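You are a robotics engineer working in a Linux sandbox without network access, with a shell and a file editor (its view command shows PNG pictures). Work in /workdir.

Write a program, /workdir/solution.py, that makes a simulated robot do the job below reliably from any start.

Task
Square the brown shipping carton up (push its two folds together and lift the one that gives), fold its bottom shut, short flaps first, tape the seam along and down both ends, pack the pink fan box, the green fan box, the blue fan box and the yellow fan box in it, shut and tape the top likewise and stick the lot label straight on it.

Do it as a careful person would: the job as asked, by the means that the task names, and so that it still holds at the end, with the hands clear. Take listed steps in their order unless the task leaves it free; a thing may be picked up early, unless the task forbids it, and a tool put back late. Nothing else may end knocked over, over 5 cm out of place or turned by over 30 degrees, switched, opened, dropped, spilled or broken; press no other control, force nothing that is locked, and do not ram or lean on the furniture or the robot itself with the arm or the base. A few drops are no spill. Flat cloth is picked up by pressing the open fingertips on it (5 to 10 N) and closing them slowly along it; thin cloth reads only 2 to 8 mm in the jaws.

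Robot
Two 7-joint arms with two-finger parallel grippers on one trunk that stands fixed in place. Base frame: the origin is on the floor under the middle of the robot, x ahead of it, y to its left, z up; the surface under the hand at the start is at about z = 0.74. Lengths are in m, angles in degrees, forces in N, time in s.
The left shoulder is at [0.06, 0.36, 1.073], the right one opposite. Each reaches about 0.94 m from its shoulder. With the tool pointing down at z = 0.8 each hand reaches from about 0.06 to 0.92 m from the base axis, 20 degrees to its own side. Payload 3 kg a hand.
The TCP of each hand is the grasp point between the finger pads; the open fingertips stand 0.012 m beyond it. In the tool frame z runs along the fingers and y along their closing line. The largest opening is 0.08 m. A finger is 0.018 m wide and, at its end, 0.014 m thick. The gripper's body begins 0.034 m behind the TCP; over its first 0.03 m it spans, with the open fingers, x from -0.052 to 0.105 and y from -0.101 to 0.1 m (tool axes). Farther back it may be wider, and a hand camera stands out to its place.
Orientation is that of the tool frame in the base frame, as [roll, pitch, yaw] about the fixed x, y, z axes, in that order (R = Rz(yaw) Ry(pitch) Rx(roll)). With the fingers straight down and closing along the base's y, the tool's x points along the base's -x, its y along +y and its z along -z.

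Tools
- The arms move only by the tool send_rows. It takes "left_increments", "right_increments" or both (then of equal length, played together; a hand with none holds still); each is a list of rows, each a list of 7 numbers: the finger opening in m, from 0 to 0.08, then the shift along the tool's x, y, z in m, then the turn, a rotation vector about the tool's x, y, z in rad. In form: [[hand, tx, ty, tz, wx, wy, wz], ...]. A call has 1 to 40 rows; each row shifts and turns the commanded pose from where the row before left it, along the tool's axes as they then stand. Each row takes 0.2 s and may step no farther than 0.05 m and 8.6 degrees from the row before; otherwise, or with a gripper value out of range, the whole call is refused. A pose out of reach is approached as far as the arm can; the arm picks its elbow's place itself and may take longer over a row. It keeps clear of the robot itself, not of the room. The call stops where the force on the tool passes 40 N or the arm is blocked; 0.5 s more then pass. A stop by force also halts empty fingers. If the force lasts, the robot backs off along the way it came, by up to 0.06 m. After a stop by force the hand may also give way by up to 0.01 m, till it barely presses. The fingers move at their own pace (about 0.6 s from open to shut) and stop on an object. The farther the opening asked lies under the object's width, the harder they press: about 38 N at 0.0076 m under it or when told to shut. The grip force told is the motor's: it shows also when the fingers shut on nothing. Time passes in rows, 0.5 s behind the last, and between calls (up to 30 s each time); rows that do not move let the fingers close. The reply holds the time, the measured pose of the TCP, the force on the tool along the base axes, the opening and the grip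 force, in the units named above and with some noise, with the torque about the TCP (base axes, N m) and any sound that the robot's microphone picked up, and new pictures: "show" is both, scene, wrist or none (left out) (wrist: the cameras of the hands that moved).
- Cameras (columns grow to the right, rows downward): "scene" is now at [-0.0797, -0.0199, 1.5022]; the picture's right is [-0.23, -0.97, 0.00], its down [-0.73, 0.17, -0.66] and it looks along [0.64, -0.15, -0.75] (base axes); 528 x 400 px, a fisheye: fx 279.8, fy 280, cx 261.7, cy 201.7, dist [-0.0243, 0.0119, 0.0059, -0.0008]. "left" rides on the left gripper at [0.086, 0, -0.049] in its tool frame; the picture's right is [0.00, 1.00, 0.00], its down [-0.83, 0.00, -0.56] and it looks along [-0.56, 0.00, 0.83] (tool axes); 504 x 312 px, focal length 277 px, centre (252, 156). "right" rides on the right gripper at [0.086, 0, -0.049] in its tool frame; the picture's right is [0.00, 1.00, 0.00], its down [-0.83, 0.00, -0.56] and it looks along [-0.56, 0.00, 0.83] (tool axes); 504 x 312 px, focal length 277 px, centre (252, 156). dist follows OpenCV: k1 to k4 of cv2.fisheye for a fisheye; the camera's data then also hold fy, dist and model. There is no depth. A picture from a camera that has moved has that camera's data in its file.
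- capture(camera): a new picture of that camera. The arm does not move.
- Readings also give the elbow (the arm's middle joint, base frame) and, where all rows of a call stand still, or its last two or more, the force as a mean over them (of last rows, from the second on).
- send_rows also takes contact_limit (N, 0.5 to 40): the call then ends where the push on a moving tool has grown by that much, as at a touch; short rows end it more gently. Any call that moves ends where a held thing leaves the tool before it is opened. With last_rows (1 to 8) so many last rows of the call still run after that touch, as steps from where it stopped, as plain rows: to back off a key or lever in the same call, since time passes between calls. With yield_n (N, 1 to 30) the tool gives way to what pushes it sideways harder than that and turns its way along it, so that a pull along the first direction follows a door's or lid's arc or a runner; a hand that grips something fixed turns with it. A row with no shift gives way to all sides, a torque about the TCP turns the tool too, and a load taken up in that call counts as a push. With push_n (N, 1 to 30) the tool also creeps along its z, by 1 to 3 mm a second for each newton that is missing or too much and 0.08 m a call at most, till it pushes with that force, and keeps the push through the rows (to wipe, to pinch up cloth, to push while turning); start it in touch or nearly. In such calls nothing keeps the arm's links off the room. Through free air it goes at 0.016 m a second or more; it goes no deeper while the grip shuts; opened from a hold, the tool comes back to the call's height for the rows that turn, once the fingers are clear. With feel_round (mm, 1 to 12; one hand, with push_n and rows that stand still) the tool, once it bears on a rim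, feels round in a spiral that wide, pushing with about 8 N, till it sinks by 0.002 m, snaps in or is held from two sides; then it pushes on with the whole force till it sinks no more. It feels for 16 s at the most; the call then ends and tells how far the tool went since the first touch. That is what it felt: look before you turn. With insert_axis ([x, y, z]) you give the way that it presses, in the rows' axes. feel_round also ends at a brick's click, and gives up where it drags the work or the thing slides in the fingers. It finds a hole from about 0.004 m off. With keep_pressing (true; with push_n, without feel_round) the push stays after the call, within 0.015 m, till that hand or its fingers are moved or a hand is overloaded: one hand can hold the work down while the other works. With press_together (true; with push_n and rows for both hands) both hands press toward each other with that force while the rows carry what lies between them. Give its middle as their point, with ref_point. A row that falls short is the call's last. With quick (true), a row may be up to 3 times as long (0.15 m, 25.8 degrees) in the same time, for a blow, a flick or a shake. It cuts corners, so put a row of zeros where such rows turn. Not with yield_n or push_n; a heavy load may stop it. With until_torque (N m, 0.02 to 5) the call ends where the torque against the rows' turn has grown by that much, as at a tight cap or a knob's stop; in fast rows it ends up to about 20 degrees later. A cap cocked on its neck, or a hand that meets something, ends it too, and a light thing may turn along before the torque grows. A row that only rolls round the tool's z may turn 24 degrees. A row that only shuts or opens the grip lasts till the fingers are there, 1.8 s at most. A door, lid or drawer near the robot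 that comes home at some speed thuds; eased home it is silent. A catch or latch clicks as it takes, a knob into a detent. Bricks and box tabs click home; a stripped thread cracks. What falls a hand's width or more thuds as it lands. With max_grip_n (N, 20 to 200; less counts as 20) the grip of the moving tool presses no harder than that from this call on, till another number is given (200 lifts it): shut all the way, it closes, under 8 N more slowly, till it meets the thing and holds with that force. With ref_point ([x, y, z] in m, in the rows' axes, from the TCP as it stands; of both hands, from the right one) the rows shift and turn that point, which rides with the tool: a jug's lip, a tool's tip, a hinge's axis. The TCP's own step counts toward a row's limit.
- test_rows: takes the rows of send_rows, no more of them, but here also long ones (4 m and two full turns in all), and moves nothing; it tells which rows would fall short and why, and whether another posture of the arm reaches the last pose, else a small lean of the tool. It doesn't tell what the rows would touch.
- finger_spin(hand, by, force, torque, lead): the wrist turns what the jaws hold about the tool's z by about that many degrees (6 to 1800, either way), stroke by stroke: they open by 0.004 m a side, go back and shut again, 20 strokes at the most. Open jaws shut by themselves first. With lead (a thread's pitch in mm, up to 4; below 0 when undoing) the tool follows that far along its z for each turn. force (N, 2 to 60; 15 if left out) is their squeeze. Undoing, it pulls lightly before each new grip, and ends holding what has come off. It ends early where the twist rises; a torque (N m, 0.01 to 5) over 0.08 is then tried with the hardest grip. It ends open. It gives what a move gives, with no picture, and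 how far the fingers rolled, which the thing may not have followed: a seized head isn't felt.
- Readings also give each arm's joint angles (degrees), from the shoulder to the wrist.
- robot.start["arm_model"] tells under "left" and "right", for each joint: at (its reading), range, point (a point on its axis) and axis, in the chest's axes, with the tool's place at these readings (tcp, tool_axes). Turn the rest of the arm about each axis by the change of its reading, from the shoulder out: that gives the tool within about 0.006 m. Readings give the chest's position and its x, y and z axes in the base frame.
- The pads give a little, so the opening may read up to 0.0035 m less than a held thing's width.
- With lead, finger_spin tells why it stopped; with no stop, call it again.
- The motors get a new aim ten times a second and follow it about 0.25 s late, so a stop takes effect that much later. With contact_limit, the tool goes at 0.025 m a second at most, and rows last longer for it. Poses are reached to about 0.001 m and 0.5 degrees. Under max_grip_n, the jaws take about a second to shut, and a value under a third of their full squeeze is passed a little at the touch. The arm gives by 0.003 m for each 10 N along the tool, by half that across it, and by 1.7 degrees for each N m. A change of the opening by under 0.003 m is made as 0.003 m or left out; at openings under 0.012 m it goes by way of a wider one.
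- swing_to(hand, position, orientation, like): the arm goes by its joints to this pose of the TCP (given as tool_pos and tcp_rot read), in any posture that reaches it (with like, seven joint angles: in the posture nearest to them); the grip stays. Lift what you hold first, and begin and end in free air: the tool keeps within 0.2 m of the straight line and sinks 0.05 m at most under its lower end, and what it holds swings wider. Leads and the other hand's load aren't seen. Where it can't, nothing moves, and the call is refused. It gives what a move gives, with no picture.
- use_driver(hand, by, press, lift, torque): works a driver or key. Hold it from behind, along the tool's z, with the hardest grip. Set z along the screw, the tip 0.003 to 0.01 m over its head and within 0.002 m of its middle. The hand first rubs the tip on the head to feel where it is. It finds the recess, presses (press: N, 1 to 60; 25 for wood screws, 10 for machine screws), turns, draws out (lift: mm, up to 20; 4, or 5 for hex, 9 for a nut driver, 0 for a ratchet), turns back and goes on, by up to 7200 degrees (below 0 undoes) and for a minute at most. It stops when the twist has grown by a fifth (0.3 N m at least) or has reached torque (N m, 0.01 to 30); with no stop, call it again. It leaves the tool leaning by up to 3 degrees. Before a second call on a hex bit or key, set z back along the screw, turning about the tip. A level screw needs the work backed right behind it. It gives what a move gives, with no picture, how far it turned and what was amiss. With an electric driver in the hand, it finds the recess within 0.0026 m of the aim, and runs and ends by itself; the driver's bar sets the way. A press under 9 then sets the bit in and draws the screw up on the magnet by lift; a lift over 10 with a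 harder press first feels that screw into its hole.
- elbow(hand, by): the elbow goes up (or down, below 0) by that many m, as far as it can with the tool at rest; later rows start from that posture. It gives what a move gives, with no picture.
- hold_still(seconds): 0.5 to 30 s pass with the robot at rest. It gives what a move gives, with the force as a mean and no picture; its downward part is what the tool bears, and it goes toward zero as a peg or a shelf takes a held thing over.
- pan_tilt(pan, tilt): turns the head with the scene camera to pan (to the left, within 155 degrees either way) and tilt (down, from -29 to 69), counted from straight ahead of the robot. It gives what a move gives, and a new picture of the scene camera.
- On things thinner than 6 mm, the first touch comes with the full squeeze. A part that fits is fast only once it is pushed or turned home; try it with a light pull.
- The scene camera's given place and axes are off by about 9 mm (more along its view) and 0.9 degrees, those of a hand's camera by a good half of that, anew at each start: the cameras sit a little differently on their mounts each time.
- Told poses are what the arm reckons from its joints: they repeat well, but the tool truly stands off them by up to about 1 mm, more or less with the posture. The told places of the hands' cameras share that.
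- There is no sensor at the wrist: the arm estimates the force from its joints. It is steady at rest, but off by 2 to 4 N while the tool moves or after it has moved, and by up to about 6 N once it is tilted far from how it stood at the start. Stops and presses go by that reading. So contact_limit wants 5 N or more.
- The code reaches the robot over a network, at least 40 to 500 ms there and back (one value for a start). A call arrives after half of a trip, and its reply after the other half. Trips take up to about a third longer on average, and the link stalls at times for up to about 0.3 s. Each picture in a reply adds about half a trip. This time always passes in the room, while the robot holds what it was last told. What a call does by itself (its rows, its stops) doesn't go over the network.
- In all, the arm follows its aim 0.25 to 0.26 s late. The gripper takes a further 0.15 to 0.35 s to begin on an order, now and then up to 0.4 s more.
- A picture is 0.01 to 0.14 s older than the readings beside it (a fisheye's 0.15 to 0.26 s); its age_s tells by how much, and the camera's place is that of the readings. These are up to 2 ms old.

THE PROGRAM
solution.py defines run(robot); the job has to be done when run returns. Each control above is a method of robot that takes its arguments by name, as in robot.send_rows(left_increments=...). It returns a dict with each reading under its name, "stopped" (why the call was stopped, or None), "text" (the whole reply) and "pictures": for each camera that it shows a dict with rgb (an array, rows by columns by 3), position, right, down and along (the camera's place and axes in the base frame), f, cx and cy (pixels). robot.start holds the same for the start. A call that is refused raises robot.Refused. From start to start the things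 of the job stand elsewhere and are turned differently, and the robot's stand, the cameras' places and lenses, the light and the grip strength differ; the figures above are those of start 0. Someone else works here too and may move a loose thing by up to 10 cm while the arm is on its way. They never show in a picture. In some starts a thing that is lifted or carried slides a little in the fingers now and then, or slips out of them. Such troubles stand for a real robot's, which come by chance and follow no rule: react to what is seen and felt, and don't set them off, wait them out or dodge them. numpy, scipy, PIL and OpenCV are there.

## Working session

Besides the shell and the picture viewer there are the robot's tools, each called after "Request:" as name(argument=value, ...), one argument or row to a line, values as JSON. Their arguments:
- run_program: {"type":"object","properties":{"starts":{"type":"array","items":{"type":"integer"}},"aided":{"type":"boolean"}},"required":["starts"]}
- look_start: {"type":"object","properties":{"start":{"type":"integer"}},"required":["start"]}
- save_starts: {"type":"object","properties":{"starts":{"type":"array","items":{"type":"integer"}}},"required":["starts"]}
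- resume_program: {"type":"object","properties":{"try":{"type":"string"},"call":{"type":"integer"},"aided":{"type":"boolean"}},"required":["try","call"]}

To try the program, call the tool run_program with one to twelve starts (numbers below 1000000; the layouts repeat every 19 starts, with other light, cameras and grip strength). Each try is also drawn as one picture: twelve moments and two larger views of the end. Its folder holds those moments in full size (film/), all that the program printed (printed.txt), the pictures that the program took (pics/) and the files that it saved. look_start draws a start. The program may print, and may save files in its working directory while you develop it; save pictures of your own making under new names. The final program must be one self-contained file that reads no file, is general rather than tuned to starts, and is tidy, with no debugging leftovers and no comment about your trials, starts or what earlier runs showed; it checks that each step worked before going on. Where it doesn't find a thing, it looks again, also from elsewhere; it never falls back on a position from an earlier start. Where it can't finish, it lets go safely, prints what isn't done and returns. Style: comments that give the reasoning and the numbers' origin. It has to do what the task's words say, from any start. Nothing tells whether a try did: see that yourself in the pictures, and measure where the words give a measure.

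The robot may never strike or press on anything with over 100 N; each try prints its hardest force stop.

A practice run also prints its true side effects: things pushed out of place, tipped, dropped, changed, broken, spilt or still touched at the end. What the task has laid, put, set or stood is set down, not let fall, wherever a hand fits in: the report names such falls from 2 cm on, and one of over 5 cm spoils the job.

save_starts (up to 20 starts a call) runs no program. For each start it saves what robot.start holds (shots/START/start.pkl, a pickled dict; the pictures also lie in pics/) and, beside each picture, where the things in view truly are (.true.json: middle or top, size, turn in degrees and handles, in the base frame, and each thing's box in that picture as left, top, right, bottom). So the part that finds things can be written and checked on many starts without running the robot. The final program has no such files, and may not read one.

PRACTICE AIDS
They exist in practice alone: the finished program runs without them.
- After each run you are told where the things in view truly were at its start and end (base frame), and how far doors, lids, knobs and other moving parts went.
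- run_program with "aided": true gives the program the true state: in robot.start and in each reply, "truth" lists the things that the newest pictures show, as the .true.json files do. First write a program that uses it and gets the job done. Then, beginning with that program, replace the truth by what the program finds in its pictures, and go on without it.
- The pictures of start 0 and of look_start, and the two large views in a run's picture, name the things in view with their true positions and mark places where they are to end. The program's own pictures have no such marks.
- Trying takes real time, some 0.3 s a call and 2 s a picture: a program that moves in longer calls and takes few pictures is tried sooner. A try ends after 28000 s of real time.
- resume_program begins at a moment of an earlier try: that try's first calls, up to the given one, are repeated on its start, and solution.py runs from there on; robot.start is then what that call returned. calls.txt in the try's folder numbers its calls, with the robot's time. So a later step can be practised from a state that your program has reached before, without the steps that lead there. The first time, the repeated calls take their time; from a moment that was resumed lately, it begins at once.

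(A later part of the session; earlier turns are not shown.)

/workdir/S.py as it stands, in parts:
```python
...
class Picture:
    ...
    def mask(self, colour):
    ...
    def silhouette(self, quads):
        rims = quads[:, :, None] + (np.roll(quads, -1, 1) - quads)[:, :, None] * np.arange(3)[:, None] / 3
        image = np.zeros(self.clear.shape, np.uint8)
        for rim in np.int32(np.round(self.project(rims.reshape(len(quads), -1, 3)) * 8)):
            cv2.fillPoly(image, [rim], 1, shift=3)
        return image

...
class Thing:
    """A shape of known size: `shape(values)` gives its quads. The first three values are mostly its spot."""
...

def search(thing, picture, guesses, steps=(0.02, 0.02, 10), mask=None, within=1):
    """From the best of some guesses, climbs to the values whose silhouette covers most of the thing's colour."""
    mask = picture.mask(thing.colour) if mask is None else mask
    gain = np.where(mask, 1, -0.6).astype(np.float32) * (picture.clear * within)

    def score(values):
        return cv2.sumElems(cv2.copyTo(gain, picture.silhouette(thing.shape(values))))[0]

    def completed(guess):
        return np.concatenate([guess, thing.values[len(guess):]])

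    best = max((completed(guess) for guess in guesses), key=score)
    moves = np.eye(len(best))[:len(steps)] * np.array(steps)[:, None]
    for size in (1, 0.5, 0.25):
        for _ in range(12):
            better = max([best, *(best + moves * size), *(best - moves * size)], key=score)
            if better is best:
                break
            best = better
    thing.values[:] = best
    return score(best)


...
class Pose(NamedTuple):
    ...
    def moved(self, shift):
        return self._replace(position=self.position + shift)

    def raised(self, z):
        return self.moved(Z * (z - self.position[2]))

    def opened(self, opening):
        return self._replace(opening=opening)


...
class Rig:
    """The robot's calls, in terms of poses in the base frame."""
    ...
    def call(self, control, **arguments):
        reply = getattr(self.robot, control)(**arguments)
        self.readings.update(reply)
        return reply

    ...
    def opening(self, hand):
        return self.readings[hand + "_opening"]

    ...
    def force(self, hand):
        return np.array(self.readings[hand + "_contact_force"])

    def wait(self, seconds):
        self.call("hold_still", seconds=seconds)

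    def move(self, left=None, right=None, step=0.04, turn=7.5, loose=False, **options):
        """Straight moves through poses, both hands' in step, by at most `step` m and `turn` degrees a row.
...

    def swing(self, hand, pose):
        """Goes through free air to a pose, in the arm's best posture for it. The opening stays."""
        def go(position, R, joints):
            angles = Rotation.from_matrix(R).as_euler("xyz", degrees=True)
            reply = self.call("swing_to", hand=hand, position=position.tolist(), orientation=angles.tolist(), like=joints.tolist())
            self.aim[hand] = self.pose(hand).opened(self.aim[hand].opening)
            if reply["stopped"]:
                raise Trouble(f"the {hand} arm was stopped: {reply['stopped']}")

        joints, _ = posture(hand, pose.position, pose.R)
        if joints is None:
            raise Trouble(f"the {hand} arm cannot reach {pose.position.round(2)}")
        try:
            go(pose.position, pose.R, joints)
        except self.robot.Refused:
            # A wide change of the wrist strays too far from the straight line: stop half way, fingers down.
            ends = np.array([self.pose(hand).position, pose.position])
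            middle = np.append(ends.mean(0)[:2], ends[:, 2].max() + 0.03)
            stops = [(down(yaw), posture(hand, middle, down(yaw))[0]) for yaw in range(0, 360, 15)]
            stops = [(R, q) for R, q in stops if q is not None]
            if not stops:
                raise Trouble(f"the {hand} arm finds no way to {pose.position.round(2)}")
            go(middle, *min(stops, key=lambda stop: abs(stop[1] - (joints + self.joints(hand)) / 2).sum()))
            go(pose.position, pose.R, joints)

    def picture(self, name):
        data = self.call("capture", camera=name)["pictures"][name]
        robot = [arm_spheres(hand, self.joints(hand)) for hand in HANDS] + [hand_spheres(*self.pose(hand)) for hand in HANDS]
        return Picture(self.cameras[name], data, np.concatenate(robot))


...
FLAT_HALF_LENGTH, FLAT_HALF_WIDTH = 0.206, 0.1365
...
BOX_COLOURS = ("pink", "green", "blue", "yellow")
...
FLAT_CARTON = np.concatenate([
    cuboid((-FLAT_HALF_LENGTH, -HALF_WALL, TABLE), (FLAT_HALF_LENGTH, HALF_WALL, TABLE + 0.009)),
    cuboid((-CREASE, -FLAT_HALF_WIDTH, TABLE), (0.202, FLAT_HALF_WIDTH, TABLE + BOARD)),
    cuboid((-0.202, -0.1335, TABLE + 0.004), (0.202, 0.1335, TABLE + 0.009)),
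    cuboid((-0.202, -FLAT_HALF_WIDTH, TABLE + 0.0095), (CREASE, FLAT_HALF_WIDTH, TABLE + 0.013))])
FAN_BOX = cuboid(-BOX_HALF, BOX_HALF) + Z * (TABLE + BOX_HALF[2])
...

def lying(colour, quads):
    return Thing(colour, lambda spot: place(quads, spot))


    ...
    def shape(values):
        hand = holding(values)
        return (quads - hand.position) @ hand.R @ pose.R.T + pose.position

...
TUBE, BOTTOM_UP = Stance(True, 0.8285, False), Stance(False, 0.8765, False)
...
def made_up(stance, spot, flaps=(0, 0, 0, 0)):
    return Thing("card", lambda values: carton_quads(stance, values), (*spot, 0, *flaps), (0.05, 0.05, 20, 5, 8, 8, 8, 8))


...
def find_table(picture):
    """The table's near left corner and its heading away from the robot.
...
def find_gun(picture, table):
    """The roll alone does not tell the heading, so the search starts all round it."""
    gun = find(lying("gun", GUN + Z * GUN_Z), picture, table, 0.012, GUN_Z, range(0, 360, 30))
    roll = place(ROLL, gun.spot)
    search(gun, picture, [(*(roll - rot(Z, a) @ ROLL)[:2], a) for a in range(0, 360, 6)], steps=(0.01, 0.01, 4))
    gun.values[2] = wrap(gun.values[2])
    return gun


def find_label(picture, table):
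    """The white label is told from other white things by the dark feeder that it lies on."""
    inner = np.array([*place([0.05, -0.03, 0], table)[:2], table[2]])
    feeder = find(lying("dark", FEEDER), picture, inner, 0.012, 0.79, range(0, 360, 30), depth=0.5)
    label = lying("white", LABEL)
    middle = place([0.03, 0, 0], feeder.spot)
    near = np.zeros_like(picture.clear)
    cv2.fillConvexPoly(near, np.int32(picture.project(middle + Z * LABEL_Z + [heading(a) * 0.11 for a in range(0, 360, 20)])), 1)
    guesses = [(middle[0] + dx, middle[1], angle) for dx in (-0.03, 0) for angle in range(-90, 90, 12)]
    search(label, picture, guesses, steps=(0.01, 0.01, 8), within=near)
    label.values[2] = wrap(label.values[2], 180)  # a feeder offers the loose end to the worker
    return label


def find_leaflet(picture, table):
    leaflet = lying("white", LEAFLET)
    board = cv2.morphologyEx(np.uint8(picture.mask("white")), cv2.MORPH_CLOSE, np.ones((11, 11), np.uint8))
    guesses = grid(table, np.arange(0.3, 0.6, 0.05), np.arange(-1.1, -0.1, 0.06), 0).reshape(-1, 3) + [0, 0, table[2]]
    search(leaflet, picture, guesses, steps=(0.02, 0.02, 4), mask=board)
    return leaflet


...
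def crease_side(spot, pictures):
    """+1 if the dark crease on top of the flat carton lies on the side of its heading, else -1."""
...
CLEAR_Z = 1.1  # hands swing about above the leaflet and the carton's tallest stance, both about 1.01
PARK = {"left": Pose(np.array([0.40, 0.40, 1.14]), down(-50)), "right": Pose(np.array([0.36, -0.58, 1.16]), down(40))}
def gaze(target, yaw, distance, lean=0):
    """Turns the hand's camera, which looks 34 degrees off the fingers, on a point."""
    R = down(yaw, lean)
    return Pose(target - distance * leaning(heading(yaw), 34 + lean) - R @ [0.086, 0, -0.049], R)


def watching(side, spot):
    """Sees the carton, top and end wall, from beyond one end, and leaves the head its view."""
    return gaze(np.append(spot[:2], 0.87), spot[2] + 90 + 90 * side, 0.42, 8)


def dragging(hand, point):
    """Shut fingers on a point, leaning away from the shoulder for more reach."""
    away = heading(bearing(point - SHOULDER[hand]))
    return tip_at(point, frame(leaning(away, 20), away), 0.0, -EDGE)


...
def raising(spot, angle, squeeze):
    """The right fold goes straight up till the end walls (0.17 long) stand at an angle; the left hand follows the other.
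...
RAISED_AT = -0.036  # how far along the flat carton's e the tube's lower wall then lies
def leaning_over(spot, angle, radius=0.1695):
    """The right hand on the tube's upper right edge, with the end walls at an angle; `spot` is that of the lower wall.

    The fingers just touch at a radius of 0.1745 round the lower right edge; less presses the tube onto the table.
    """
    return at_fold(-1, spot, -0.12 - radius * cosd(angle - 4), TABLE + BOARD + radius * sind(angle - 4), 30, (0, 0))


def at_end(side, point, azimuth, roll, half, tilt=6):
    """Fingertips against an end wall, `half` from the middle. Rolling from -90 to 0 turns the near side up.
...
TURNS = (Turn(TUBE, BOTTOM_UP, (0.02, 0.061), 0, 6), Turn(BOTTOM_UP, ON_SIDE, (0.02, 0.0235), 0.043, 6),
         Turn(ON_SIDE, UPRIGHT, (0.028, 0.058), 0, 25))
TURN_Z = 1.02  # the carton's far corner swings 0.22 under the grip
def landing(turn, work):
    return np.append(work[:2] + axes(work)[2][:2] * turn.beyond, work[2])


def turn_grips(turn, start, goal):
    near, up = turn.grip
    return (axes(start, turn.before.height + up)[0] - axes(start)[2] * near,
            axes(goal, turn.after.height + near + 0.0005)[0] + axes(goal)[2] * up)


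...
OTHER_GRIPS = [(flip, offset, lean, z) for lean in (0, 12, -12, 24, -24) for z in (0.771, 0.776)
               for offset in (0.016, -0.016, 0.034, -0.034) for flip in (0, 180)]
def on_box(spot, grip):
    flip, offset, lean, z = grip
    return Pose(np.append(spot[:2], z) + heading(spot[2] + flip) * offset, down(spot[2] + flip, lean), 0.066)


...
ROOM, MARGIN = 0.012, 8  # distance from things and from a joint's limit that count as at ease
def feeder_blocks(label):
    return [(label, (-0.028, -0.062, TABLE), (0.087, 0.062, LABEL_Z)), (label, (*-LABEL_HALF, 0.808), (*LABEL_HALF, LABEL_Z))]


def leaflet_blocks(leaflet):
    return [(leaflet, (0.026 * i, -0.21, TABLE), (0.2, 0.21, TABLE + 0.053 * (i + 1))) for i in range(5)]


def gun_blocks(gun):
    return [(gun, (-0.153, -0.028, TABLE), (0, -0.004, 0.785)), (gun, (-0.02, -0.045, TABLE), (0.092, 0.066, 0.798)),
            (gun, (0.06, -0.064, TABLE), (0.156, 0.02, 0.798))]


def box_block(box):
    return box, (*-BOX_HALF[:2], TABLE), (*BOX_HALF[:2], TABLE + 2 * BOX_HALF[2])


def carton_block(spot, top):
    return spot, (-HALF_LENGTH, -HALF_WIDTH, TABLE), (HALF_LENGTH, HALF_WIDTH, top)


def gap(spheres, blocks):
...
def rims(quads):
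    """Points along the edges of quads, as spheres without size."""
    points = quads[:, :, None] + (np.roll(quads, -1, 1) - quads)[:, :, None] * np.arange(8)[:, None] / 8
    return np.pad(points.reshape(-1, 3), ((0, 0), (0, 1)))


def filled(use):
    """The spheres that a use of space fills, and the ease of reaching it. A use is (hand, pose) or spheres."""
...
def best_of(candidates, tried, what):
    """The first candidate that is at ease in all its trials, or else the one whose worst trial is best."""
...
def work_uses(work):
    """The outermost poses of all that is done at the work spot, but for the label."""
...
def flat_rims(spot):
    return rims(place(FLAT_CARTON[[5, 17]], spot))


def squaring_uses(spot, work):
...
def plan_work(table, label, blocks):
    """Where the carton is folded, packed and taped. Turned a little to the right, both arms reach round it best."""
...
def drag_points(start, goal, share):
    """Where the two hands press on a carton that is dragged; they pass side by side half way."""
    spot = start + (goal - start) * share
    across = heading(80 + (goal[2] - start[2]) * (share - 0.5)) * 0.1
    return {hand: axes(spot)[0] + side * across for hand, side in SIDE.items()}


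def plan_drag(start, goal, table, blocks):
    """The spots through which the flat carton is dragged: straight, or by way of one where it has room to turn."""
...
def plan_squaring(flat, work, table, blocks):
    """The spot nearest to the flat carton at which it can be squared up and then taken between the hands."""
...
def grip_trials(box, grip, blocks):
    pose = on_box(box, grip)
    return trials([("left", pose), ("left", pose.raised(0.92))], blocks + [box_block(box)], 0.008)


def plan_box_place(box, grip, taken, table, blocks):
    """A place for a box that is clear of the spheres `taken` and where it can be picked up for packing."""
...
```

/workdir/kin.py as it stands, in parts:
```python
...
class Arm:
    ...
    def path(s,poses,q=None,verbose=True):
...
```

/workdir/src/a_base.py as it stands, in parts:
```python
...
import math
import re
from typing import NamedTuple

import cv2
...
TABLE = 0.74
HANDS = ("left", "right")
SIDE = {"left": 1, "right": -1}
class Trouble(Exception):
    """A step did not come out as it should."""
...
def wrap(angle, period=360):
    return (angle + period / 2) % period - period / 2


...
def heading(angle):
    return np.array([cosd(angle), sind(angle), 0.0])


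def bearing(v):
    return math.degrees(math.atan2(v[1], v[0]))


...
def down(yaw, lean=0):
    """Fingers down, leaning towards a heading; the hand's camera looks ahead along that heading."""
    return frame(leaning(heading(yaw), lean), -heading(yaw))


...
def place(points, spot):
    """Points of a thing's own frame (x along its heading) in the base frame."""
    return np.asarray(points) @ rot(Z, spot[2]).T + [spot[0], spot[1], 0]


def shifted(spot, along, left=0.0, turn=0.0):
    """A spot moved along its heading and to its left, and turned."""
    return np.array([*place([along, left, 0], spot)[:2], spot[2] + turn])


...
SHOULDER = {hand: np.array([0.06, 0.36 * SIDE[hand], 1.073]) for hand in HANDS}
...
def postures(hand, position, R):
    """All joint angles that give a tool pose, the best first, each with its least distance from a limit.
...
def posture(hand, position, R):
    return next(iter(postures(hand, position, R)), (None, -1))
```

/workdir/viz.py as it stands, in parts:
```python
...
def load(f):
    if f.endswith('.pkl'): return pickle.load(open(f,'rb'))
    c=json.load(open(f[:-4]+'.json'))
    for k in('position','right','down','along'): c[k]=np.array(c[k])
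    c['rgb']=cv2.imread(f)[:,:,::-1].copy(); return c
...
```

```bash
cd /workdir && python - <<'EOF'
s=open('src/b_vision.py').read()
old=s[s.index('def search(thing'):]
new='''def search(thing, pictures, guesses, steps=(0.02, 0.02, 10), mask=None, within=1):
    """From the best of some guesses, climbs to the values whose silhouettes cover most of the thing's colour."""
    gains = [np.where(picture.mask(thing.colour) if mask is None else mask, 1, -0.6).astype(np.float32) * (picture.clear * within)
             for picture in pictures]

    def score(values):
        quads = thing.shape(values)
        return sum(cv2.sumElems(cv2.copyTo(gain, picture.silhouette(quads)))[0] for picture, gain in zip(pictures, gains))

    def completed(guess):
        return np.concatenate([guess, thing.values[len(guess):]])

    best = max((completed(guess) for guess in guesses), key=score)
    moves = np.array([step * move for step, move in zip(steps, np.eye(len(best))) if step])
    for size in (1, 0.5, 0.25):
        for _ in range(12):
            better = max([best, *(best + moves * size), *(best - moves * size)], key=score)
            if better is best:
                break
            best = better
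    thing.values[:] = best
'''
s=s.replace(old,new); open('src/b_vision.py','w').write(s)
s=open('src/d_things.py').read()
s=s.replace('search(thing, picture,','search(thing, [picture],').replace('search(gun, picture,','search(gun, [picture],').replace('search(label, picture,','search(label, [picture],').replace('search(leaflet, picture,','search(leaflet, [picture],')
s=s.replace('''def lying(colour, quads):
    return Thing(colour, lambda spot: place(quads, spot))''','''def lying(colour, quads, spot=(0, 0, 0)):
    return Thing(colour, lambda values: place(quads, values), spot)''')
open('src/d_things.py','w').write(s)

s=open('src/c_rig.py').read()
old=s[s.index('    def swing(self'):s.index('    def picture(self')]
new='''    def swing(self, hand, pose, like):
        """Goes through free air to a pose, in the posture nearest to some joint angles. The opening stays."""
        def go(position, R, joints):
            angles = Rotation.from_matrix(R).as_euler("xyz", degrees=True)
            try:
                reply = self.call("swing_to", hand=hand, position=position.tolist(), orientation=angles.tolist(), like=joints.tolist())
            except self.robot.Refused:
                return False
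            self.aim[hand] = self.pose(hand).opened(self.aim[hand].opening)
            if reply["stopped"]:
                raise Trouble(f"the {hand} arm was stopped: {reply['stopped']}")
            return True

        if go(pose.position, pose.R, like):
            return
        # A wide change of the wrist strays too far from the straight line: stop half way, fingers down.
        ends = np.array([self.pose(hand).position, pose.position])
        middle = np.append(ends.mean(0)[:2], ends[:, 2].max() + 0.03)
        stops = [(down(yaw), joints) for yaw in range(0, 360, 15) for joints, _ in postures(hand, middle, down(yaw))[:1]]
        stops.sort(key=lambda stop: abs(stop[1] - (like + self.joints(hand)) / 2).sum())
        if not any(go(middle, *stop) and go(pose.position, pose.R, like) for stop in stops[:3]):
            raise Trouble(f"the {hand} arm finds no way to {pose.position.round(2)}")

'''
s=s.replace(old,new); open('src/c_rig.py','w').write(s)
EOF
cat > src/g_job.py <<'EOF'


# ---------------------------------------------------------------- the job

GOOD_MATCH = 0.5  # a rightly placed shape finds edges under 0.7 to 1 of its outline, a wrong one under far less
OPEN, SHORT_FOLDED, FOLDED, SHUT = (0, 0, 0, 0), (85, 0, 85, 0), (88, 50, 88, 50), (90, 90, 90, 90)
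# Each hand sees its half of the table from three sides: the point looked at, and the headings.
VIEWS = {"left": ((0.54, 0.08, TABLE), (-170, -80, 30)), "right": ((0.54, -0.35, TABLE), (170, 80, -30))}


def apart(spot, other):
    """How far two spots differ; a turn counts as the way of a point 0.1 out."""
    return np.linalg.norm((spot - other)[:2]) + 0.1 * abs(math.radians(wrap(spot[2] - other[2])))


def within_reach(hand, pose):
    """A pose in free air, drawn towards the shoulder till the arm reaches it at ease."""
    inward = heading(bearing(SHOULDER[hand] - pose.position))
    poses = [pose.moved(inward * distance) for distance in np.arange(0, 0.25, 0.02)]
    return next((near for near in poses if posture(hand, near.position, near.R)[1] >= MARGIN), pose)


def both(make, *keys):
    """The two hands' paths, for poses `make(side, *key)`."""
    return {hand: [make(side, *key) for key in keys] for hand, side in SIDE.items()}


class Job:
    def __init__(self, robot):
        self.rig = Rig(robot)
        self.table = self.carton = self.gun = self.label = self.leaflet = self.work = None  # spots
        self.boxes = {}  # the spots of the fan boxes that are still on the table

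    # ------------------------------------------------------------ getting about

    def rise(self, *hands):
        low = {hand: within_reach(hand, self.rig.aim[hand].raised(CLEAR_Z))
               for hand in hands if self.rig.aim[hand].position[2] < CLEAR_Z - 0.005}
        if low:
            self.rig.move(**low)

    def fly(self, wrist=None, **poses):
        """Up, through free air and down to a pose for each hand; `wrist` is a wish for the last joint's angle."""
        self.rise(*poses)
        for hand, pose in poses.items():
            options = postures(hand, pose.position, pose.R)
            if not options:
                raise Trouble(f"the {hand} arm cannot reach {pose.position.round(2)}")
            joints, _ = options[0] if wrist is None else min(options, key=lambda option: abs(option[0][6] - wrist))
            self.rig.swing(hand, within_reach(hand, pose.raised(max(CLEAR_Z, pose.position[2]))), joints)
        self.rig.move(**poses)

    def park(self, *hands):
        away = {hand: PARK[hand] for hand in hands if np.linalg.norm(self.rig.aim[hand].position - PARK[hand].position) > 0.005}
        if away:
            self.fly(**away)

    # ------------------------------------------------------------ looking

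    def outlooks(self):
        """Pictures of the table from one place after another, for as long as they are asked for."""
        self.park(*HANDS)
        yield self.rig.picture("scene")
        for hand, (target, yaws) in VIEWS.items():
            for yaw in yaws:
                self.fly(**{hand: gaze(np.array(target), yaw, 0.43).opened(0.08)})
                yield self.rig.picture(hand)
            self.park(hand)

    def locate(self, what, finder, pictures=()):
        """Searches the whole table for a thing, in the given pictures or else in new ones."""
        for picture in pictures or self.outlooks():
            with contextlib.suppress(Trouble):
                thing = finder(picture, self.table)
                fit([thing], [picture])
                if thing.match > GOOD_MATCH and thing.evidence >= 12:
                    break
        else:
            raise Trouble(f"{what} was not found")
        self.park(*HANDS)
        return thing

    def refit(self, thing, *cameras, steps=(0.02, 0.02, 10)):
        """Fits a thing to new pictures. Someone may have moved it by 0.1 m, so the search starts all round."""
        pictures = [self.rig.picture(name) for name in cameras]
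        shifts = (0, -0.04, 0.04, -0.08, 0.08)
        search(thing, pictures, [shifted(thing.spot, along, left) for along in shifts for left in shifts], steps)
        fit([thing], pictures)
        return thing.match > GOOD_MATCH and thing.evidence >= 12

    def survey(self):
        """Finds everything, and learns how the cameras sit on their mounts from seeing it all from many sides."""
        self.rig.call("pan_tilt", pan=-12, tilt=48)
        pictures = list(self.outlooks())
        self.table = find_table(pictures[0])
        carton = self.locate("the flat carton", find_flat_carton, pictures)
        gun, label = self.locate("the tape gun", find_gun, pictures), self.locate("the label", find_label, pictures)
        boxes = [self.locate(f"the {colour} fan box", partial(find_box, colour), pictures) for colour in BOX_COLOURS]
        if crease_side(carton.spot, pictures[:1]) < 0:
            carton.values[2] += 180
        fit([carton, gun, label, *boxes], pictures, (0.03, 0.02, 0.008, 0.004), list(self.rig.cameras.values()))
        self.table = find_table(pictures[0])
        leaflet = find_leaflet(pictures[0], self.table)
        fit([leaflet], pictures[:1])
        self.carton, self.gun, self.label, self.leaflet = carton.spot, gun.spot, label.spot, leaflet.spot
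        self.carton[2] = 85 + wrap(self.carton[2] - 85)
        self.boxes = {box.colour: box.spot for box in boxes}

    def fixed_blocks(self):
        """What has to stay where it is."""
        return feeder_blocks(self.label) + leaflet_blocks(self.leaflet) + gun_blocks(self.gun)

    def measure_flat(self):
        carton = lying("card", FLAT_CARTON, self.carton)
        self.fly(**{hand: watching(side, (*self.carton[:2], 85), TABLE + 0.04) for hand, side in SIDE.items()})
        if not self.refit(carton, "scene", *HANDS):
            carton = self.locate("the flat carton", find_flat_carton)
        self.carton = np.append(carton.spot[:2], self.carton[2] + wrap(carton.spot[2] - self.carton[2], 180))

    def measure(self, stance, flaps):
        """Looks at the made-up carton from three sides. Gives its skew and its flaps' angles."""
        carton = made_up(stance, self.carton, flaps)
        for turn in (0, -30, 30):
            self.fly(**{hand: watching(side, shifted(carton.spot, 0, 0, side * turn)) for hand, side in SIDE.items()})
            if self.refit(carton, "scene", *HANDS, steps=(0.02, 0.02, 10, 8 * (not stance.shut), 20, 20, 20, 20)):
                self.carton = carton.spot
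                return carton.values[3], carton.values[4:]
            carton = made_up(stance, self.carton, flaps)
        raise Trouble("the carton does not stand as it should")

    # ------------------------------------------------------------ making room

    def box_blocks(self, but=None):
        return [box_block(spot) for colour, spot in self.boxes.items() if colour != but]

    def pick_box(self, colour, choose):
        """Lifts a fan box with the grip that `choose(spot)` names, after a last look from just above it."""
        rig = self.rig
        for _ in range(6):
            spot = self.boxes[colour]
            grip = choose(spot)
            self.fly(left=on_box(spot, grip).raised(0.9))
            box = lying(colour, FAN_BOX, spot)
            if not self.refit(box, "left"):
                box = self.locate(f"the {colour} fan box", partial(find_box, colour))
            self.boxes[colour] = np.append(box.spot[:2], spot[2] + wrap(box.spot[2] - spot[2], 180))
            if apart(self.boxes[colour], spot) > 0.012 or rig.aim["left"].position[2] > 0.95:
                continue
            pose = on_box(self.boxes[colour], grip)
            with contextlib.suppress(Touched):
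                rig.move(left=[pose.raised(0.9), pose.raised(0.805)])
                rig.move(left=pose, step=0.005, contact_limit=10)
                if 0.033 < rig.grip("left", 0, 20) < 0.049:  # the box is 0.045 wide, or 0.038 on its side
                    rig.move(left=pose.opened(0).moved(Z * 0.03), step=0.015)
                    return grip
                rig.grip("left", pose.opening)
        raise Trouble(f"the {colour} fan box could not be picked up")

    def set_box_down(self, colour, spot, grip):
        pose = on_box(spot, grip)
        self.fly(left=pose.opened(0).raised(0.82))
        with contextlib.suppress(Touched):
            self.rig.move(left=pose.opened(0), step=0.005, contact_limit=8)
        self.rig.grip("left", pose.opening)
        self.boxes[colour] = spot
        self.rise("left")

    def move_box(self, colour, taken, blocks):
        """Sets a box down where it is out of the way and easy to pick up."""
        def choose(spot):
            def tried(grip):
                yield from grip_trials(spot, grip, blocks)
                yield gap(rims(place(FAN_BOX, spot)) + [0, 0, 0.05, 0], blocks) / 0.002

            grip = best_of(OTHER_GRIPS, tried, f"the fingers at the {colour} fan box")
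            goals.append(plan_box_place(spot, grip, taken, self.table, blocks))
            return grip

        goals, blocks = [], blocks + self.box_blocks(but=colour)
        grip = self.pick_box(colour, choose)
        self.set_box_down(colour, goals[-1], grip)

    def clear_away(self, uses, blocks):
        """Moves the boxes that are in the way of some uses of space, those nearest to the robot's left hand first."""
        taken = np.concatenate([filled(use)[0] for use in uses])
        for colour in sorted(self.boxes, key=lambda colour: -self.boxes[colour][1]):
            if gap(taken, [box_block(self.boxes[colour])]) < ROOM:
                self.park("right")
                self.move_box(colour, taken, blocks)

    def drag(self, goal, top):
        """Slides the carton to a spot with both hands pressing on it at a height."""
        def hands(share, z):
            return {hand: dragging(hand, point + Z * z) for hand, point in drag_points(self.carton, goal, share).items()}

        self.fly(**hands(0, top + 0.03))
        self.rig.move(**hands(0, top), step=0.004)
        way = [hands(share, top) for share in np.linspace(0, 1, 2 + int(abs(goal[2] - self.carton[2]) / 5))[1:]]
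        self.rig.move(**{hand: [poses[hand] for poses in way] for hand in HANDS}, step=0.008)
        self.rig.move(**hands(1, top + 0.03), step=0.01)
        self.carton = goal

    def make_room(self):
        """Chooses where to work, clears that of boxes and brings the flat carton to where it can be squared up."""
        blocks = self.fixed_blocks()
        self.work = plan_work(self.table, self.label, blocks)
        for _ in range(5):
            goal = plan_squaring(self.carton, self.work, self.table, blocks)
            way = [goal] if goal is self.carton else plan_drag(self.carton, goal, self.table, blocks)
            swept = [flat_rims(a + (b - a) * share) for a, b in zip(way, way[1:]) for share in np.linspace(0.2, 1, 5)]
            self.clear_away([*swept, *squaring_uses(goal, self.work), *work_uses(self.work)], blocks + [flat_block(self.carton)])
            planned = self.carton
            self.measure_flat()
            if apart(self.carton, planned) > 0.01:
                continue
            if len(way) == 1:
                return
            self.drag(way[1], 0.7455)
            self.measure_flat()
        raise Trouble("the flat carton could not be brought to a free place")

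    # ------------------------------------------------------------ squaring and turning

    def square_up(self):
        """Pushes the two folds together, lifts the right one and leans the tube over till it stays square."""
        rig, spot = self.rig, self.carton

        def folds(*keys, up=0.0):
            return {hand: [raising(spot, *key)[i].moved(Z * up) for key in keys] for i, hand in enumerate(HANDS)}

        self.fly(**{hand: path[0] for hand, path in folds((0, -0.012), up=0.1).items()})
        rig.move(**folds((0, -0.008), up=0.02), step=0.02)
        rig.move(**folds((0, -0.008)), step=0.005)
        # 0.009 of squeeze from each side is about 23 N, enough to start the buckling; less holds the fold later.
        rig.move(**folds((0, 0.009)), step=0.002)
        rig.move(**folds((4, 0.009), (10, 0.009), (15, 0.006), (25, 0.004), (40, 0.003), (50, 0.002), (60, 0.002), (72, 0.002)), step=0.004)
        rig.move(right=rig.aim["right"].moved(-Z * 0.008), step=0.004)
        e = heading(spot[2])
        rig.move(left=[rig.aim["left"].moved(shift) for shift in (e * 0.03 + Z * 0.005, e * 0.05 + Z * 0.1, e * 0.15 + Z * 0.25)], step=0.02)
        self.carton = shifted(spot, RAISED_AT)
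        self.lean_over(80)
        for _ in range(3):
            skew, _ = self.measure(TUBE, OPEN)
            if abs(skew) < 5:
                return
            if skew < 0:
                break
            self.park("left")
            self.fly(right=leaning_over(self.carton, 80 - skew, 0.2145))
            rig.move(right=leaning_over(self.carton, 88 - skew), step=0.005)
            self.lean_over(100 - skew)
        raise Trouble("the carton does not stay square")

    def lean_over(self, angle):
        """The creases spring back by some 45 degrees, so the walls are held at 135 for a while."""
        self.rig.move(right=[leaning_over(self.carton, a) for a in np.linspace(angle, 135, 7)], step=0.005)
        self.rig.wait(6)
        self.rig.move(right=[leaning_over(self.carton, a, 0.1775) for a in np.linspace(135, 90, 6)]
                      + [leaning_over(self.carton, 80, 0.2145)], step=0.006)

    def turn(self, turn, flaps):
        """Takes the carton between the hands by its end walls and turns its near side up."""
        rig, start, goal = self.rig, self.carton, landing(turn, self.work)
        first, last = turn_grips(turn, start, goal)

        def high(point, z=TURN_Z):
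            return np.append(point[:2], z)

        self.fly(**{hand: at_end(side, high(first, CLEAR_Z), start[2], -90, 0.19) for hand, side in SIDE.items()})
        rig.move(**both(at_end, (high(first), start[2], -90, 0.15), (first, start[2], -90, 0.14)))
        rig.move(**both(at_end, (first, start[2], -90, 0.128)), step=0.01)
        free = rig.force("left") - rig.force("right")
        # Each hand is sent 0.006 into its wall, which the arms' give makes about 13 N.
        rig.move(**both(at_end, (first, start[2], -90, 0.1175)), step=0.003)
        if (rig.force("left") - rig.force("right") - free) @ heading(start[2]) / 2 < 6:
            raise Trouble("the hands did not feel the carton between them")
        rig.move(**both(at_end, (first + Z * 0.02, start[2], -90, 0.1175)), step=0.01)
        turning = [(high(first + (last - first) * share), start[2] + (goal[2] - start[2]) * share, 90 * share - 90, 0.1175)
                   for share in np.linspace(0, 1, 19)]
        rig.move(**both(at_end, *turning, (last + Z * 0.035, goal[2], 0, 0.1175)), step=0.02)
        rig.move(**both(at_end, *[(last + Z * 0.035 * (1 - share), goal[2], 0, 0.1175, 6 + (turn.tilt - 6) * min(1, share * 1.15))
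                                  for share in np.linspace(0, 1, 13)[1:]]), step=0.003)
        rig.move(**both(at_end, (last, goal[2], 0, 0.13, turn.tilt)), step=0.004)
        rig.move(**both(at_end, (last, goal[2], 0, 0.145, turn.tilt), (high(last, 1.0), goal[2], 0, 0.16, turn.tilt),
                        (high(last, CLEAR_Z), goal[2], 0, 0.2, 30)))
        self.carton = goal
        self.measure(turn.after, flaps)

    def steps(self):
        return [("look at the table", self.survey), ("make room", self.make_room), ("square the carton up", self.square_up),
                ("stand it bottom up", partial(self.turn, TURNS[0], OPEN))]


def run(robot):
    steps = Job(robot).steps()
    for i, (_, step) in enumerate(steps):
        try:
            step()
        except Trouble as trouble:
            print(f"Stopped: {trouble}. Not done: {', '.join(name for name, _ in steps[i:])}.")
            return
EOF
python - <<'EOF'
s=open('/workdir/src/a_base.py').read()
s=s.replace("import re\nfrom typing","import re\nfrom functools import partial\nfrom typing"); open('/workdir/src/a_base.py','w').write(s)
s=open('/workdir/src/e_poses.py').read()
s=s.replace('''def watching(side, spot):''','''def watching(side, spot, height=0.87):''').replace("return gaze(np.append(spot[:2], 0.87), spot[2] + 90 + 90 * side, 0.42, 8)","return gaze(np.append(spot[:2], height), spot[2] + 90 + 90 * side, 0.42, 8).opened(0.08)")
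open('/workdir/src/e_poses.py','w').write(s)
s=open('/workdir/src/f_plan.py').read()
s=s.replace('''def carton_block(spot, top):''','''def flat_block(spot):
    return spot, (-FLAT_HALF_LENGTH, -FLAT_HALF_WIDTH, TABLE), (FLAT_HALF_LENGTH, FLAT_HALF_WIDTH, TABLE + 0.013)


def carton_block(spot, top):''')
open('/workdir/src/f_plan.py','w').write(s)
EOF
cat > dbg.py <<'EOF'


# ---- development only
import pickle, os, base64, traceback, time
np.set_printoptions(precision=4, suppress=True, linewidth=200)
_log = None
def LOG(*a):
    print(*a, file=_log, flush=True)
_n = [0]
def _wrap(cls, name):
    def deco(f):
        orig = getattr(cls, name); setattr(cls, name, lambda self, *a, **k: f(orig, self, *a, **k))
    return deco
def _truth(rig):
    t = rig.readings.get('truth') or []
    return {x['name']: x for x in (t['things'] if isinstance(t, dict) else t)}
_T = {}
@_wrap(Rig, 'picture')
def _(orig, self, name):
    p = orig(self, name); R = self.readings
    tag = f"p{_n[0]:03d}_{name}"; _n[0] += 1
    pickle.dump(dict(name=name, data=p.data, joints={h: self.joints(h) for h in HANDS}, opening={h: self.opening(h) for h in HANDS},
                     pose={h: tuple(self.pose(h)) for h in HANDS}, truth=R.get('truth'), clock=R['clock'],
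                     cams={n: (c.cast, c.error.copy()) for n, c in self.cameras.items()}), open(tag + '.pkl', 'wb'))
    p.tag = tag; _T.update(_truth(self))
    return p
@_wrap(Rig, 'call')
def _(orig, self, control, **k):
    try: r = orig(self, control, **k)
    except self.robot.Refused as e:
        LOG('  REFUSED', control, e); raise
    if control != 'capture':
        fr = [f for f in traceback.extract_stack() if f.name not in ('_', '<lambda>', 'move', 'go', 'swing', 'call', 'grip', 'wait')][-2:]
        hs = [h for h in HANDS if h + '_increments' in k or k.get('hand') == h or control == 'hold_still']
        LOG(f"  {r['clock']:.1f} {control[:5]} {fr[0].name}>{fr[1].name}:{fr[1].lineno}", *[f"{h[0].upper()} {np.round(r[h + '_tool_pos'], 3)} F{np.round(r[h + '_contact_force']).astype(int)} o{r[h + '_opening']:.3f} J{np.round(r[h + '_joint angles']).astype(int)}" for h in hs],
            str(r.get('heard', ''))[:60], 'STOP ' + r['stopped'] if r['stopped'] else '', *[f'SHORT {key} {r[key]}' for key in r if 'out of reach' in key])
    return r
_fit = fit
def fit(things, pictures, *a, **k):
    _fit(things, pictures, *a, **k)
    for t in things:
        name = {'card': 'brown shipping carton', 'gun': 'red tape gun', 'white': 'lot label'}.get(t.colour, t.colour + ' fan box'); T = _T.get(name, {})
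        extra = ' '.join(f"{''.join(w[0] for w in n[22:].split())}={x['now']}" for n, x in sorted(_T.items()) if 'now' in x and t.colour == 'card')
        LOG('FIT', t.colour, [getattr(p, 'tag', '')[:6] for p in pictures][:3], t.values.round(4), f'm{t.match:.2f} n{t.evidence}', '| true', T.get('centre'), T.get('yaw'), T.get('tilt'), extra)
def run(robot):
    global _log
    _log = open('log.txt', 'w')
    job = Job(robot); steps = job.steps(); first = 0
    if RESUME:
        first, state, cams, aims = pickle.loads(base64.b64decode(RESUME))
        job.__dict__.update(state)
        for n, (cast, error) in cams.items(): job.rig.cameras[n].cast, job.rig.cameras[n].error = cast, error
        for h in HANDS: job.rig.aim[h] = job.rig.aim[h].opened(aims[h])
    for i, (name, step) in enumerate(steps):
        if i < first: continue
        pickle.dump((job.rig.readings['clock'], (i, {k: v for k, v in job.__dict__.items() if k != 'rig'}, {n: (c.cast, c.error) for n, c in job.rig.cameras.items()}, {h: job.rig.aim[h].opening for h in HANDS})), open(f'state{i}.pkl', 'wb'))
        if i >= UNTIL: break
        LOG('STEP', i, name, job.rig.readings['clock'], 'cpu', round(time.process_time()), 'carton', job.carton, 'work', job.work)
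        try: job.attempt(step) if hasattr(job, 'attempt') else step()
        except Trouble as e:
            LOG('TROUBLE', e, traceback.format_exc()); print('TROUBLE in', i, name, ':', e)
            if hasattr(job, 'let_go'): job.let_go()
            return
    print('all steps done', job.rig.readings['clock'])
EOF
cat > dev.py <<'EOF'
#!/usr/bin/env python
"""dev.py [until] [run_dir step]: builds solution.py with the development wrapper"""
import sys,subprocess,pickle,base64,re
subprocess.run('./mk.sh',cwd='/workdir')
a=sys.argv[1:]; until=int(a[0]) if a else 99; res=None
if len(a)>1:
    clock,st=pickle.load(open(f'/workdir/runs/{a[1]}/state{a[2]}.pkl','rb')); res=base64.b64encode(pickle.dumps(st)).decode()
    L=[l.split() for l in open(f'/workdir/runs/{a[1]}/calls.txt') if l[0].isdigit()]
    print('call',min(L,key=lambda l:abs(float(l[1])-clock)),clock)
open('/workdir/solution.py','w').write(open('/workdir/S.py').read()+open('/workdir/dbg.py').read()+f'\nRESUME={res!r}\nUNTIL={until}\n')
EOF
chmod +x dev.py; ./dev.py; python -c "import solution"; python -m pyflakes S.py 2>&1 | head
```

```text
python3.13: No module named pyflakes
```

Request:
run_program(
  starts=[9],
  aided=true,
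)

```text
start 9: the program ran to its end; ended at 110 s after 54 calls; force stops 0; side effects: pk fan pink was dropped, not set down; pink fan box was let fall 10 cm into its place; picture: runs/062_start9/film.png
truly, at the start (base frame, m): brown shipping carton middle [0.595, -0.135, 0.742], turned -90.0 degrees; pink fan box middle [0.56, 0.065, 0.759], turned 0.0 degrees; brown shipping carton inside top [0.55, -0.135, 0.828], turned -90.0 degrees; green fan box middle [0.56, 0.143, 0.759], turned 2.0 degrees; blue fan box middle [0.563, 0.295, 0.759], turned -121.0 degrees; yellow fan box middle [0.692, 0.221, 0.759], turned 57.0 degrees; lot label middle [0.745, 0.08, 0.815], turned -90.0 degrees; brown shipping carton left wall middle [0.595, -0.1, 0.749], turned to 2.0 degrees (shut 90.0, open 0.0); brown shipping carton back wall middle [0.595, -0.305, 0.752], turned to 178.0 degrees (shut 90.0, open 0.0); brown shipping carton front bottom flap middle [0.501, -0.135, 0.742], turned to 0.0 degrees (shut 90.0, open 0.0); brown shipping carton left bottom flap middle [0.505, -0.1, 0.749], turned to 0.0 degrees (shut 90.0, open 0.0); brown shipping carton back bottom flap middle [0.501, -0.305, 0.752], turned to 0.0 degrees (shut 90.0, open 0.0); brown shipping carton front top flap middle [0.689, -0.135, 0.742], turned to 0.0 degrees (shut 90.0, open 0.0); brown shipping carton left top flap middle [0.685, -0.1, 0.749], turned to 0.0 degrees (shut 90.0, open 0.0); brown shipping carton back top flap middle [0.689, -0.305, 0.752], turned to 0.0 degrees (shut 90.0, open 0.0); label feeder middle [0.771, 0.08, 0.777], turned -90.0 degrees
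truly, at the end (base frame, m): brown shipping carton middle [0.595, -0.135, 0.742], turned -90.0 degrees; pink fan box middle [0.477, 0.069, 0.759], turned -5.0 degrees; brown shipping carton inside top [0.55, -0.135, 0.828], turned -90.0 degrees; green fan box middle [0.56, 0.143, 0.759], turned 2.0 degrees; blue fan box middle [0.563, 0.295, 0.759], turned -121.0 degrees; yellow fan box middle [0.692, 0.221, 0.759], turned 57.0 degrees; lot label middle [0.745, 0.08, 0.815], turned -90.0 degrees; brown shipping carton left bottom flap middle [0.505, -0.1, 0.749], turned to 0.0 degrees (shut 90.0, open 0.0); brown shipping carton left wall middle [0.595, -0.1, 0.749], turned to 2.0 degrees (shut 90.0, open 0.0); brown shipping carton front bottom flap middle [0.501, -0.135, 0.742], turned to 0.0 degrees (shut 90.0, open 0.0); brown shipping carton left top flap middle [0.685, -0.1, 0.749], turned to 0.0 degrees (shut 90.0, open 0.0); label feeder middle [0.771, 0.08, 0.777], turned -90.0 degrees; brown shipping carton back bottom flap middle [0.501, -0.305, 0.752], turned to 0.0 degrees (shut 90.0, open 0.0); brown shipping carton back wall middle [0.595, -0.305, 0.752], turned to 178.0 degrees (shut 90.0, open 0.0)
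truly, parts that move: brown shipping carton left wall turns from 90 (shut) to 0 (open) degrees: 2 at the start, 2 to 2 on the way, 2 at the end; brown shipping carton back wall turns from 90 (shut) to 0 (open) degrees: 178 at the start, 178 to 178 on the way, 178 at the end; brown shipping carton front bottom flap turns from 90 (shut) to 0 (open) degrees: 0 at the start, 0 to 0 on the way, 0 at the end; brown shipping carton left bottom flap turns from 90 (shut) to 0 (open) degrees: 0 at the start, 0 to 0 on the way, 0 at the end; brown shipping carton back bottom flap turns from 90 (shut) to 0 (open) degrees: 0 at the start, 0 to 0 on the way, 0 at the end; brown shipping carton front top flap turns from 90 (shut) to 0 (open) degrees: 0 at the start, 0 to 0 on the way, 0 at the end; brown shipping carton left top flap turns from 90 (shut) to 0 (open) degrees: 0 at the start, 0 to 0 on the way, 0 at the end; brown shipping carton back top flap turns from 90 (shut) to 0 (open) degrees: 0 at the start, 0 to 0 on the way, 0 at the end
TROUBLE in 1 make room : a move ended early: stopped in row 5 (left hand): the held thing left the tool; the commanded pose is now the measured one
```

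```bash
cd /workdir && cut -c1-210 runs/062_start9/log.txt | tail -42
```

```text
  75.0 send_ move_box>pick_box:1293 L [0.594 0.063 0.777] F[ 1 -1  1] o0.066 J[ 30  38  -1 112   2  31  28]  
  79.8 send_ move_box>pick_box:1294 L [0.594 0.064 0.777] F[ 1 -1  0] o0.000 J[ 30  38  -1 112   2  31  28]  
  82.5 send_ move_box>pick_box:1297 L [0.594 0.064 0.777] F[ 1 -1  0] o0.066 J[ 30  38  -1 112   2  31  28]  
  86.3 send_ fly>rise:1181 L [0.595 0.064 1.101] F[ 0  0 -2] o0.066 J[ 29  10   0 101   0  69  29]  
  87.4 swing pick_box>fly:1191 L [0.595 0.064 1.1  ] F[ 0  0 -1] o0.066 J[ 29  10   0 101   0  69  29]  
  89.2 send_ pick_box>fly:1192 L [0.597 0.064 0.9  ] F[-1  0  0] o0.066 J[ 31  24  -2 113   2  43  28]  
FIT pink ['p008_l'] [ 0.4928  0.0686 -0.1926] m1.00 n14 | true [0.492, 0.07, 0.759] 0.0 0 
  92.5 send_ fly>rise:1181 L [0.596 0.064 1.1  ] F[ 0  0 -1] o0.066 J[ 31  10  -2 102   0  68  29]  
  97.6 swing pick_box>fly:1191 L [0.477 0.069 1.1  ] F[2 0 0] o0.066 J[  38   -8   -3  123    0   64 -145]  
  99.7 send_ pick_box>fly:1192 L [0.476 0.069 0.899] F[-1  0  1] o0.066 J[  37    9   -2  136    0   36 -146]  
FIT pink ['p009_l'] [0.4914 0.0702 0.1213] m1.00 n38 | true [0.492, 0.07, 0.759] 0.0 0 
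  101.8 send_ move_box>pick_box:1292 L [0.475 0.072 0.804] F[0 0 0] o0.066 J[  38   22   -3  136    2   23 -147]  
  104.0 send_ move_box>pick_box:1293 L [0.474 0.072 0.77 ] F[ 0 -1  0] o0.066 J[  37   27   -2  134    2   18 -147]  
  106.9 send_ move_box>pick_box:1294 L [0.474 0.072 0.77 ] F[ 0 -1  0] o0.044 J[  37   27   -2  134    2   18 -147]  
  108.2 send_ move_box>pick_box:1295 L [0.475 0.072 0.8  ] F[ 1 -1 -3] o0.044 J[  37   23   -2  135    2   22 -147]  
  109.9 send_ fly>rise:1181 L [0.474 0.071 0.953] F[-1 -1 -1] o0.030 J[  36    2   -1  134    0   43 -145]  STOP stopped in row 5 (left hand): the held thing left the tool; the commanded pose is now the measure
TROUBLE a move ended early: stopped in row 5 (left hand): the held thing left the tool; the commanded pose is now the measured one Traceback (most recent call last):
  File "solution.py", line 1501, in run
    try: job.attempt(step) if hasattr(job, 'attempt') else step()
                                                           ~~~~^^
  File "solution.py", line 1352, in make_room
    self.clear_away([*swept, *squaring_uses(goal, self.work), *work_uses(self.work)], blocks + [flat_block(self.carton)])
    ~~~~~~~~~~~~~~~^^^^^^^^^^^^^^^^^^^^^^^^^^^^^^^^^^^^^^^^^^^^^^^^^^^^^^^^^^^^^^^^^^^^^^^^^^^^^^^^^^^^^^^^^^^^^^^^^^^^^^
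  File "solution.py", line 1330, in clear_away
    self.move_box(colour, taken, blocks)
    ~~~~~~~~~~~~~^^^^^^^^^^^^^^^^^^^^^^^
  File "solution.py", line 1322, in move_box
    self.set_box_down(colour, goals[-1], grip)
    ~~~~~~~~~~~~~~~~~^^^^^^^^^^^^^^^^^^^^^^^^^
  File "solution.py", line 1302, in set_box_down
    self.fly(left=pose.opened(0).raised(0.82))
    ~~~~~~~~^^^^^^^^^^^^^^^^^^^^^^^^^^^^^^^^^^
  File "solution.py", line 1185, in fly
    self.rise(*poses)
    ~~~~~~~~~^^^^^^^^
  File "solution.py", line 1181, in rise
    self.rig.move(**low)
    ~~~~~~~~~~~~~^^^^^^^
  File "solution.py", line 505, in move
    raise (Touched if "as much as was asked" in stop else Trouble)(f"a move ended early: {stop}")
<run_path>.Trouble: a move ended early: stopped in row 5 (left hand): the held thing left the tool; the commanded pose is now the measured one
```

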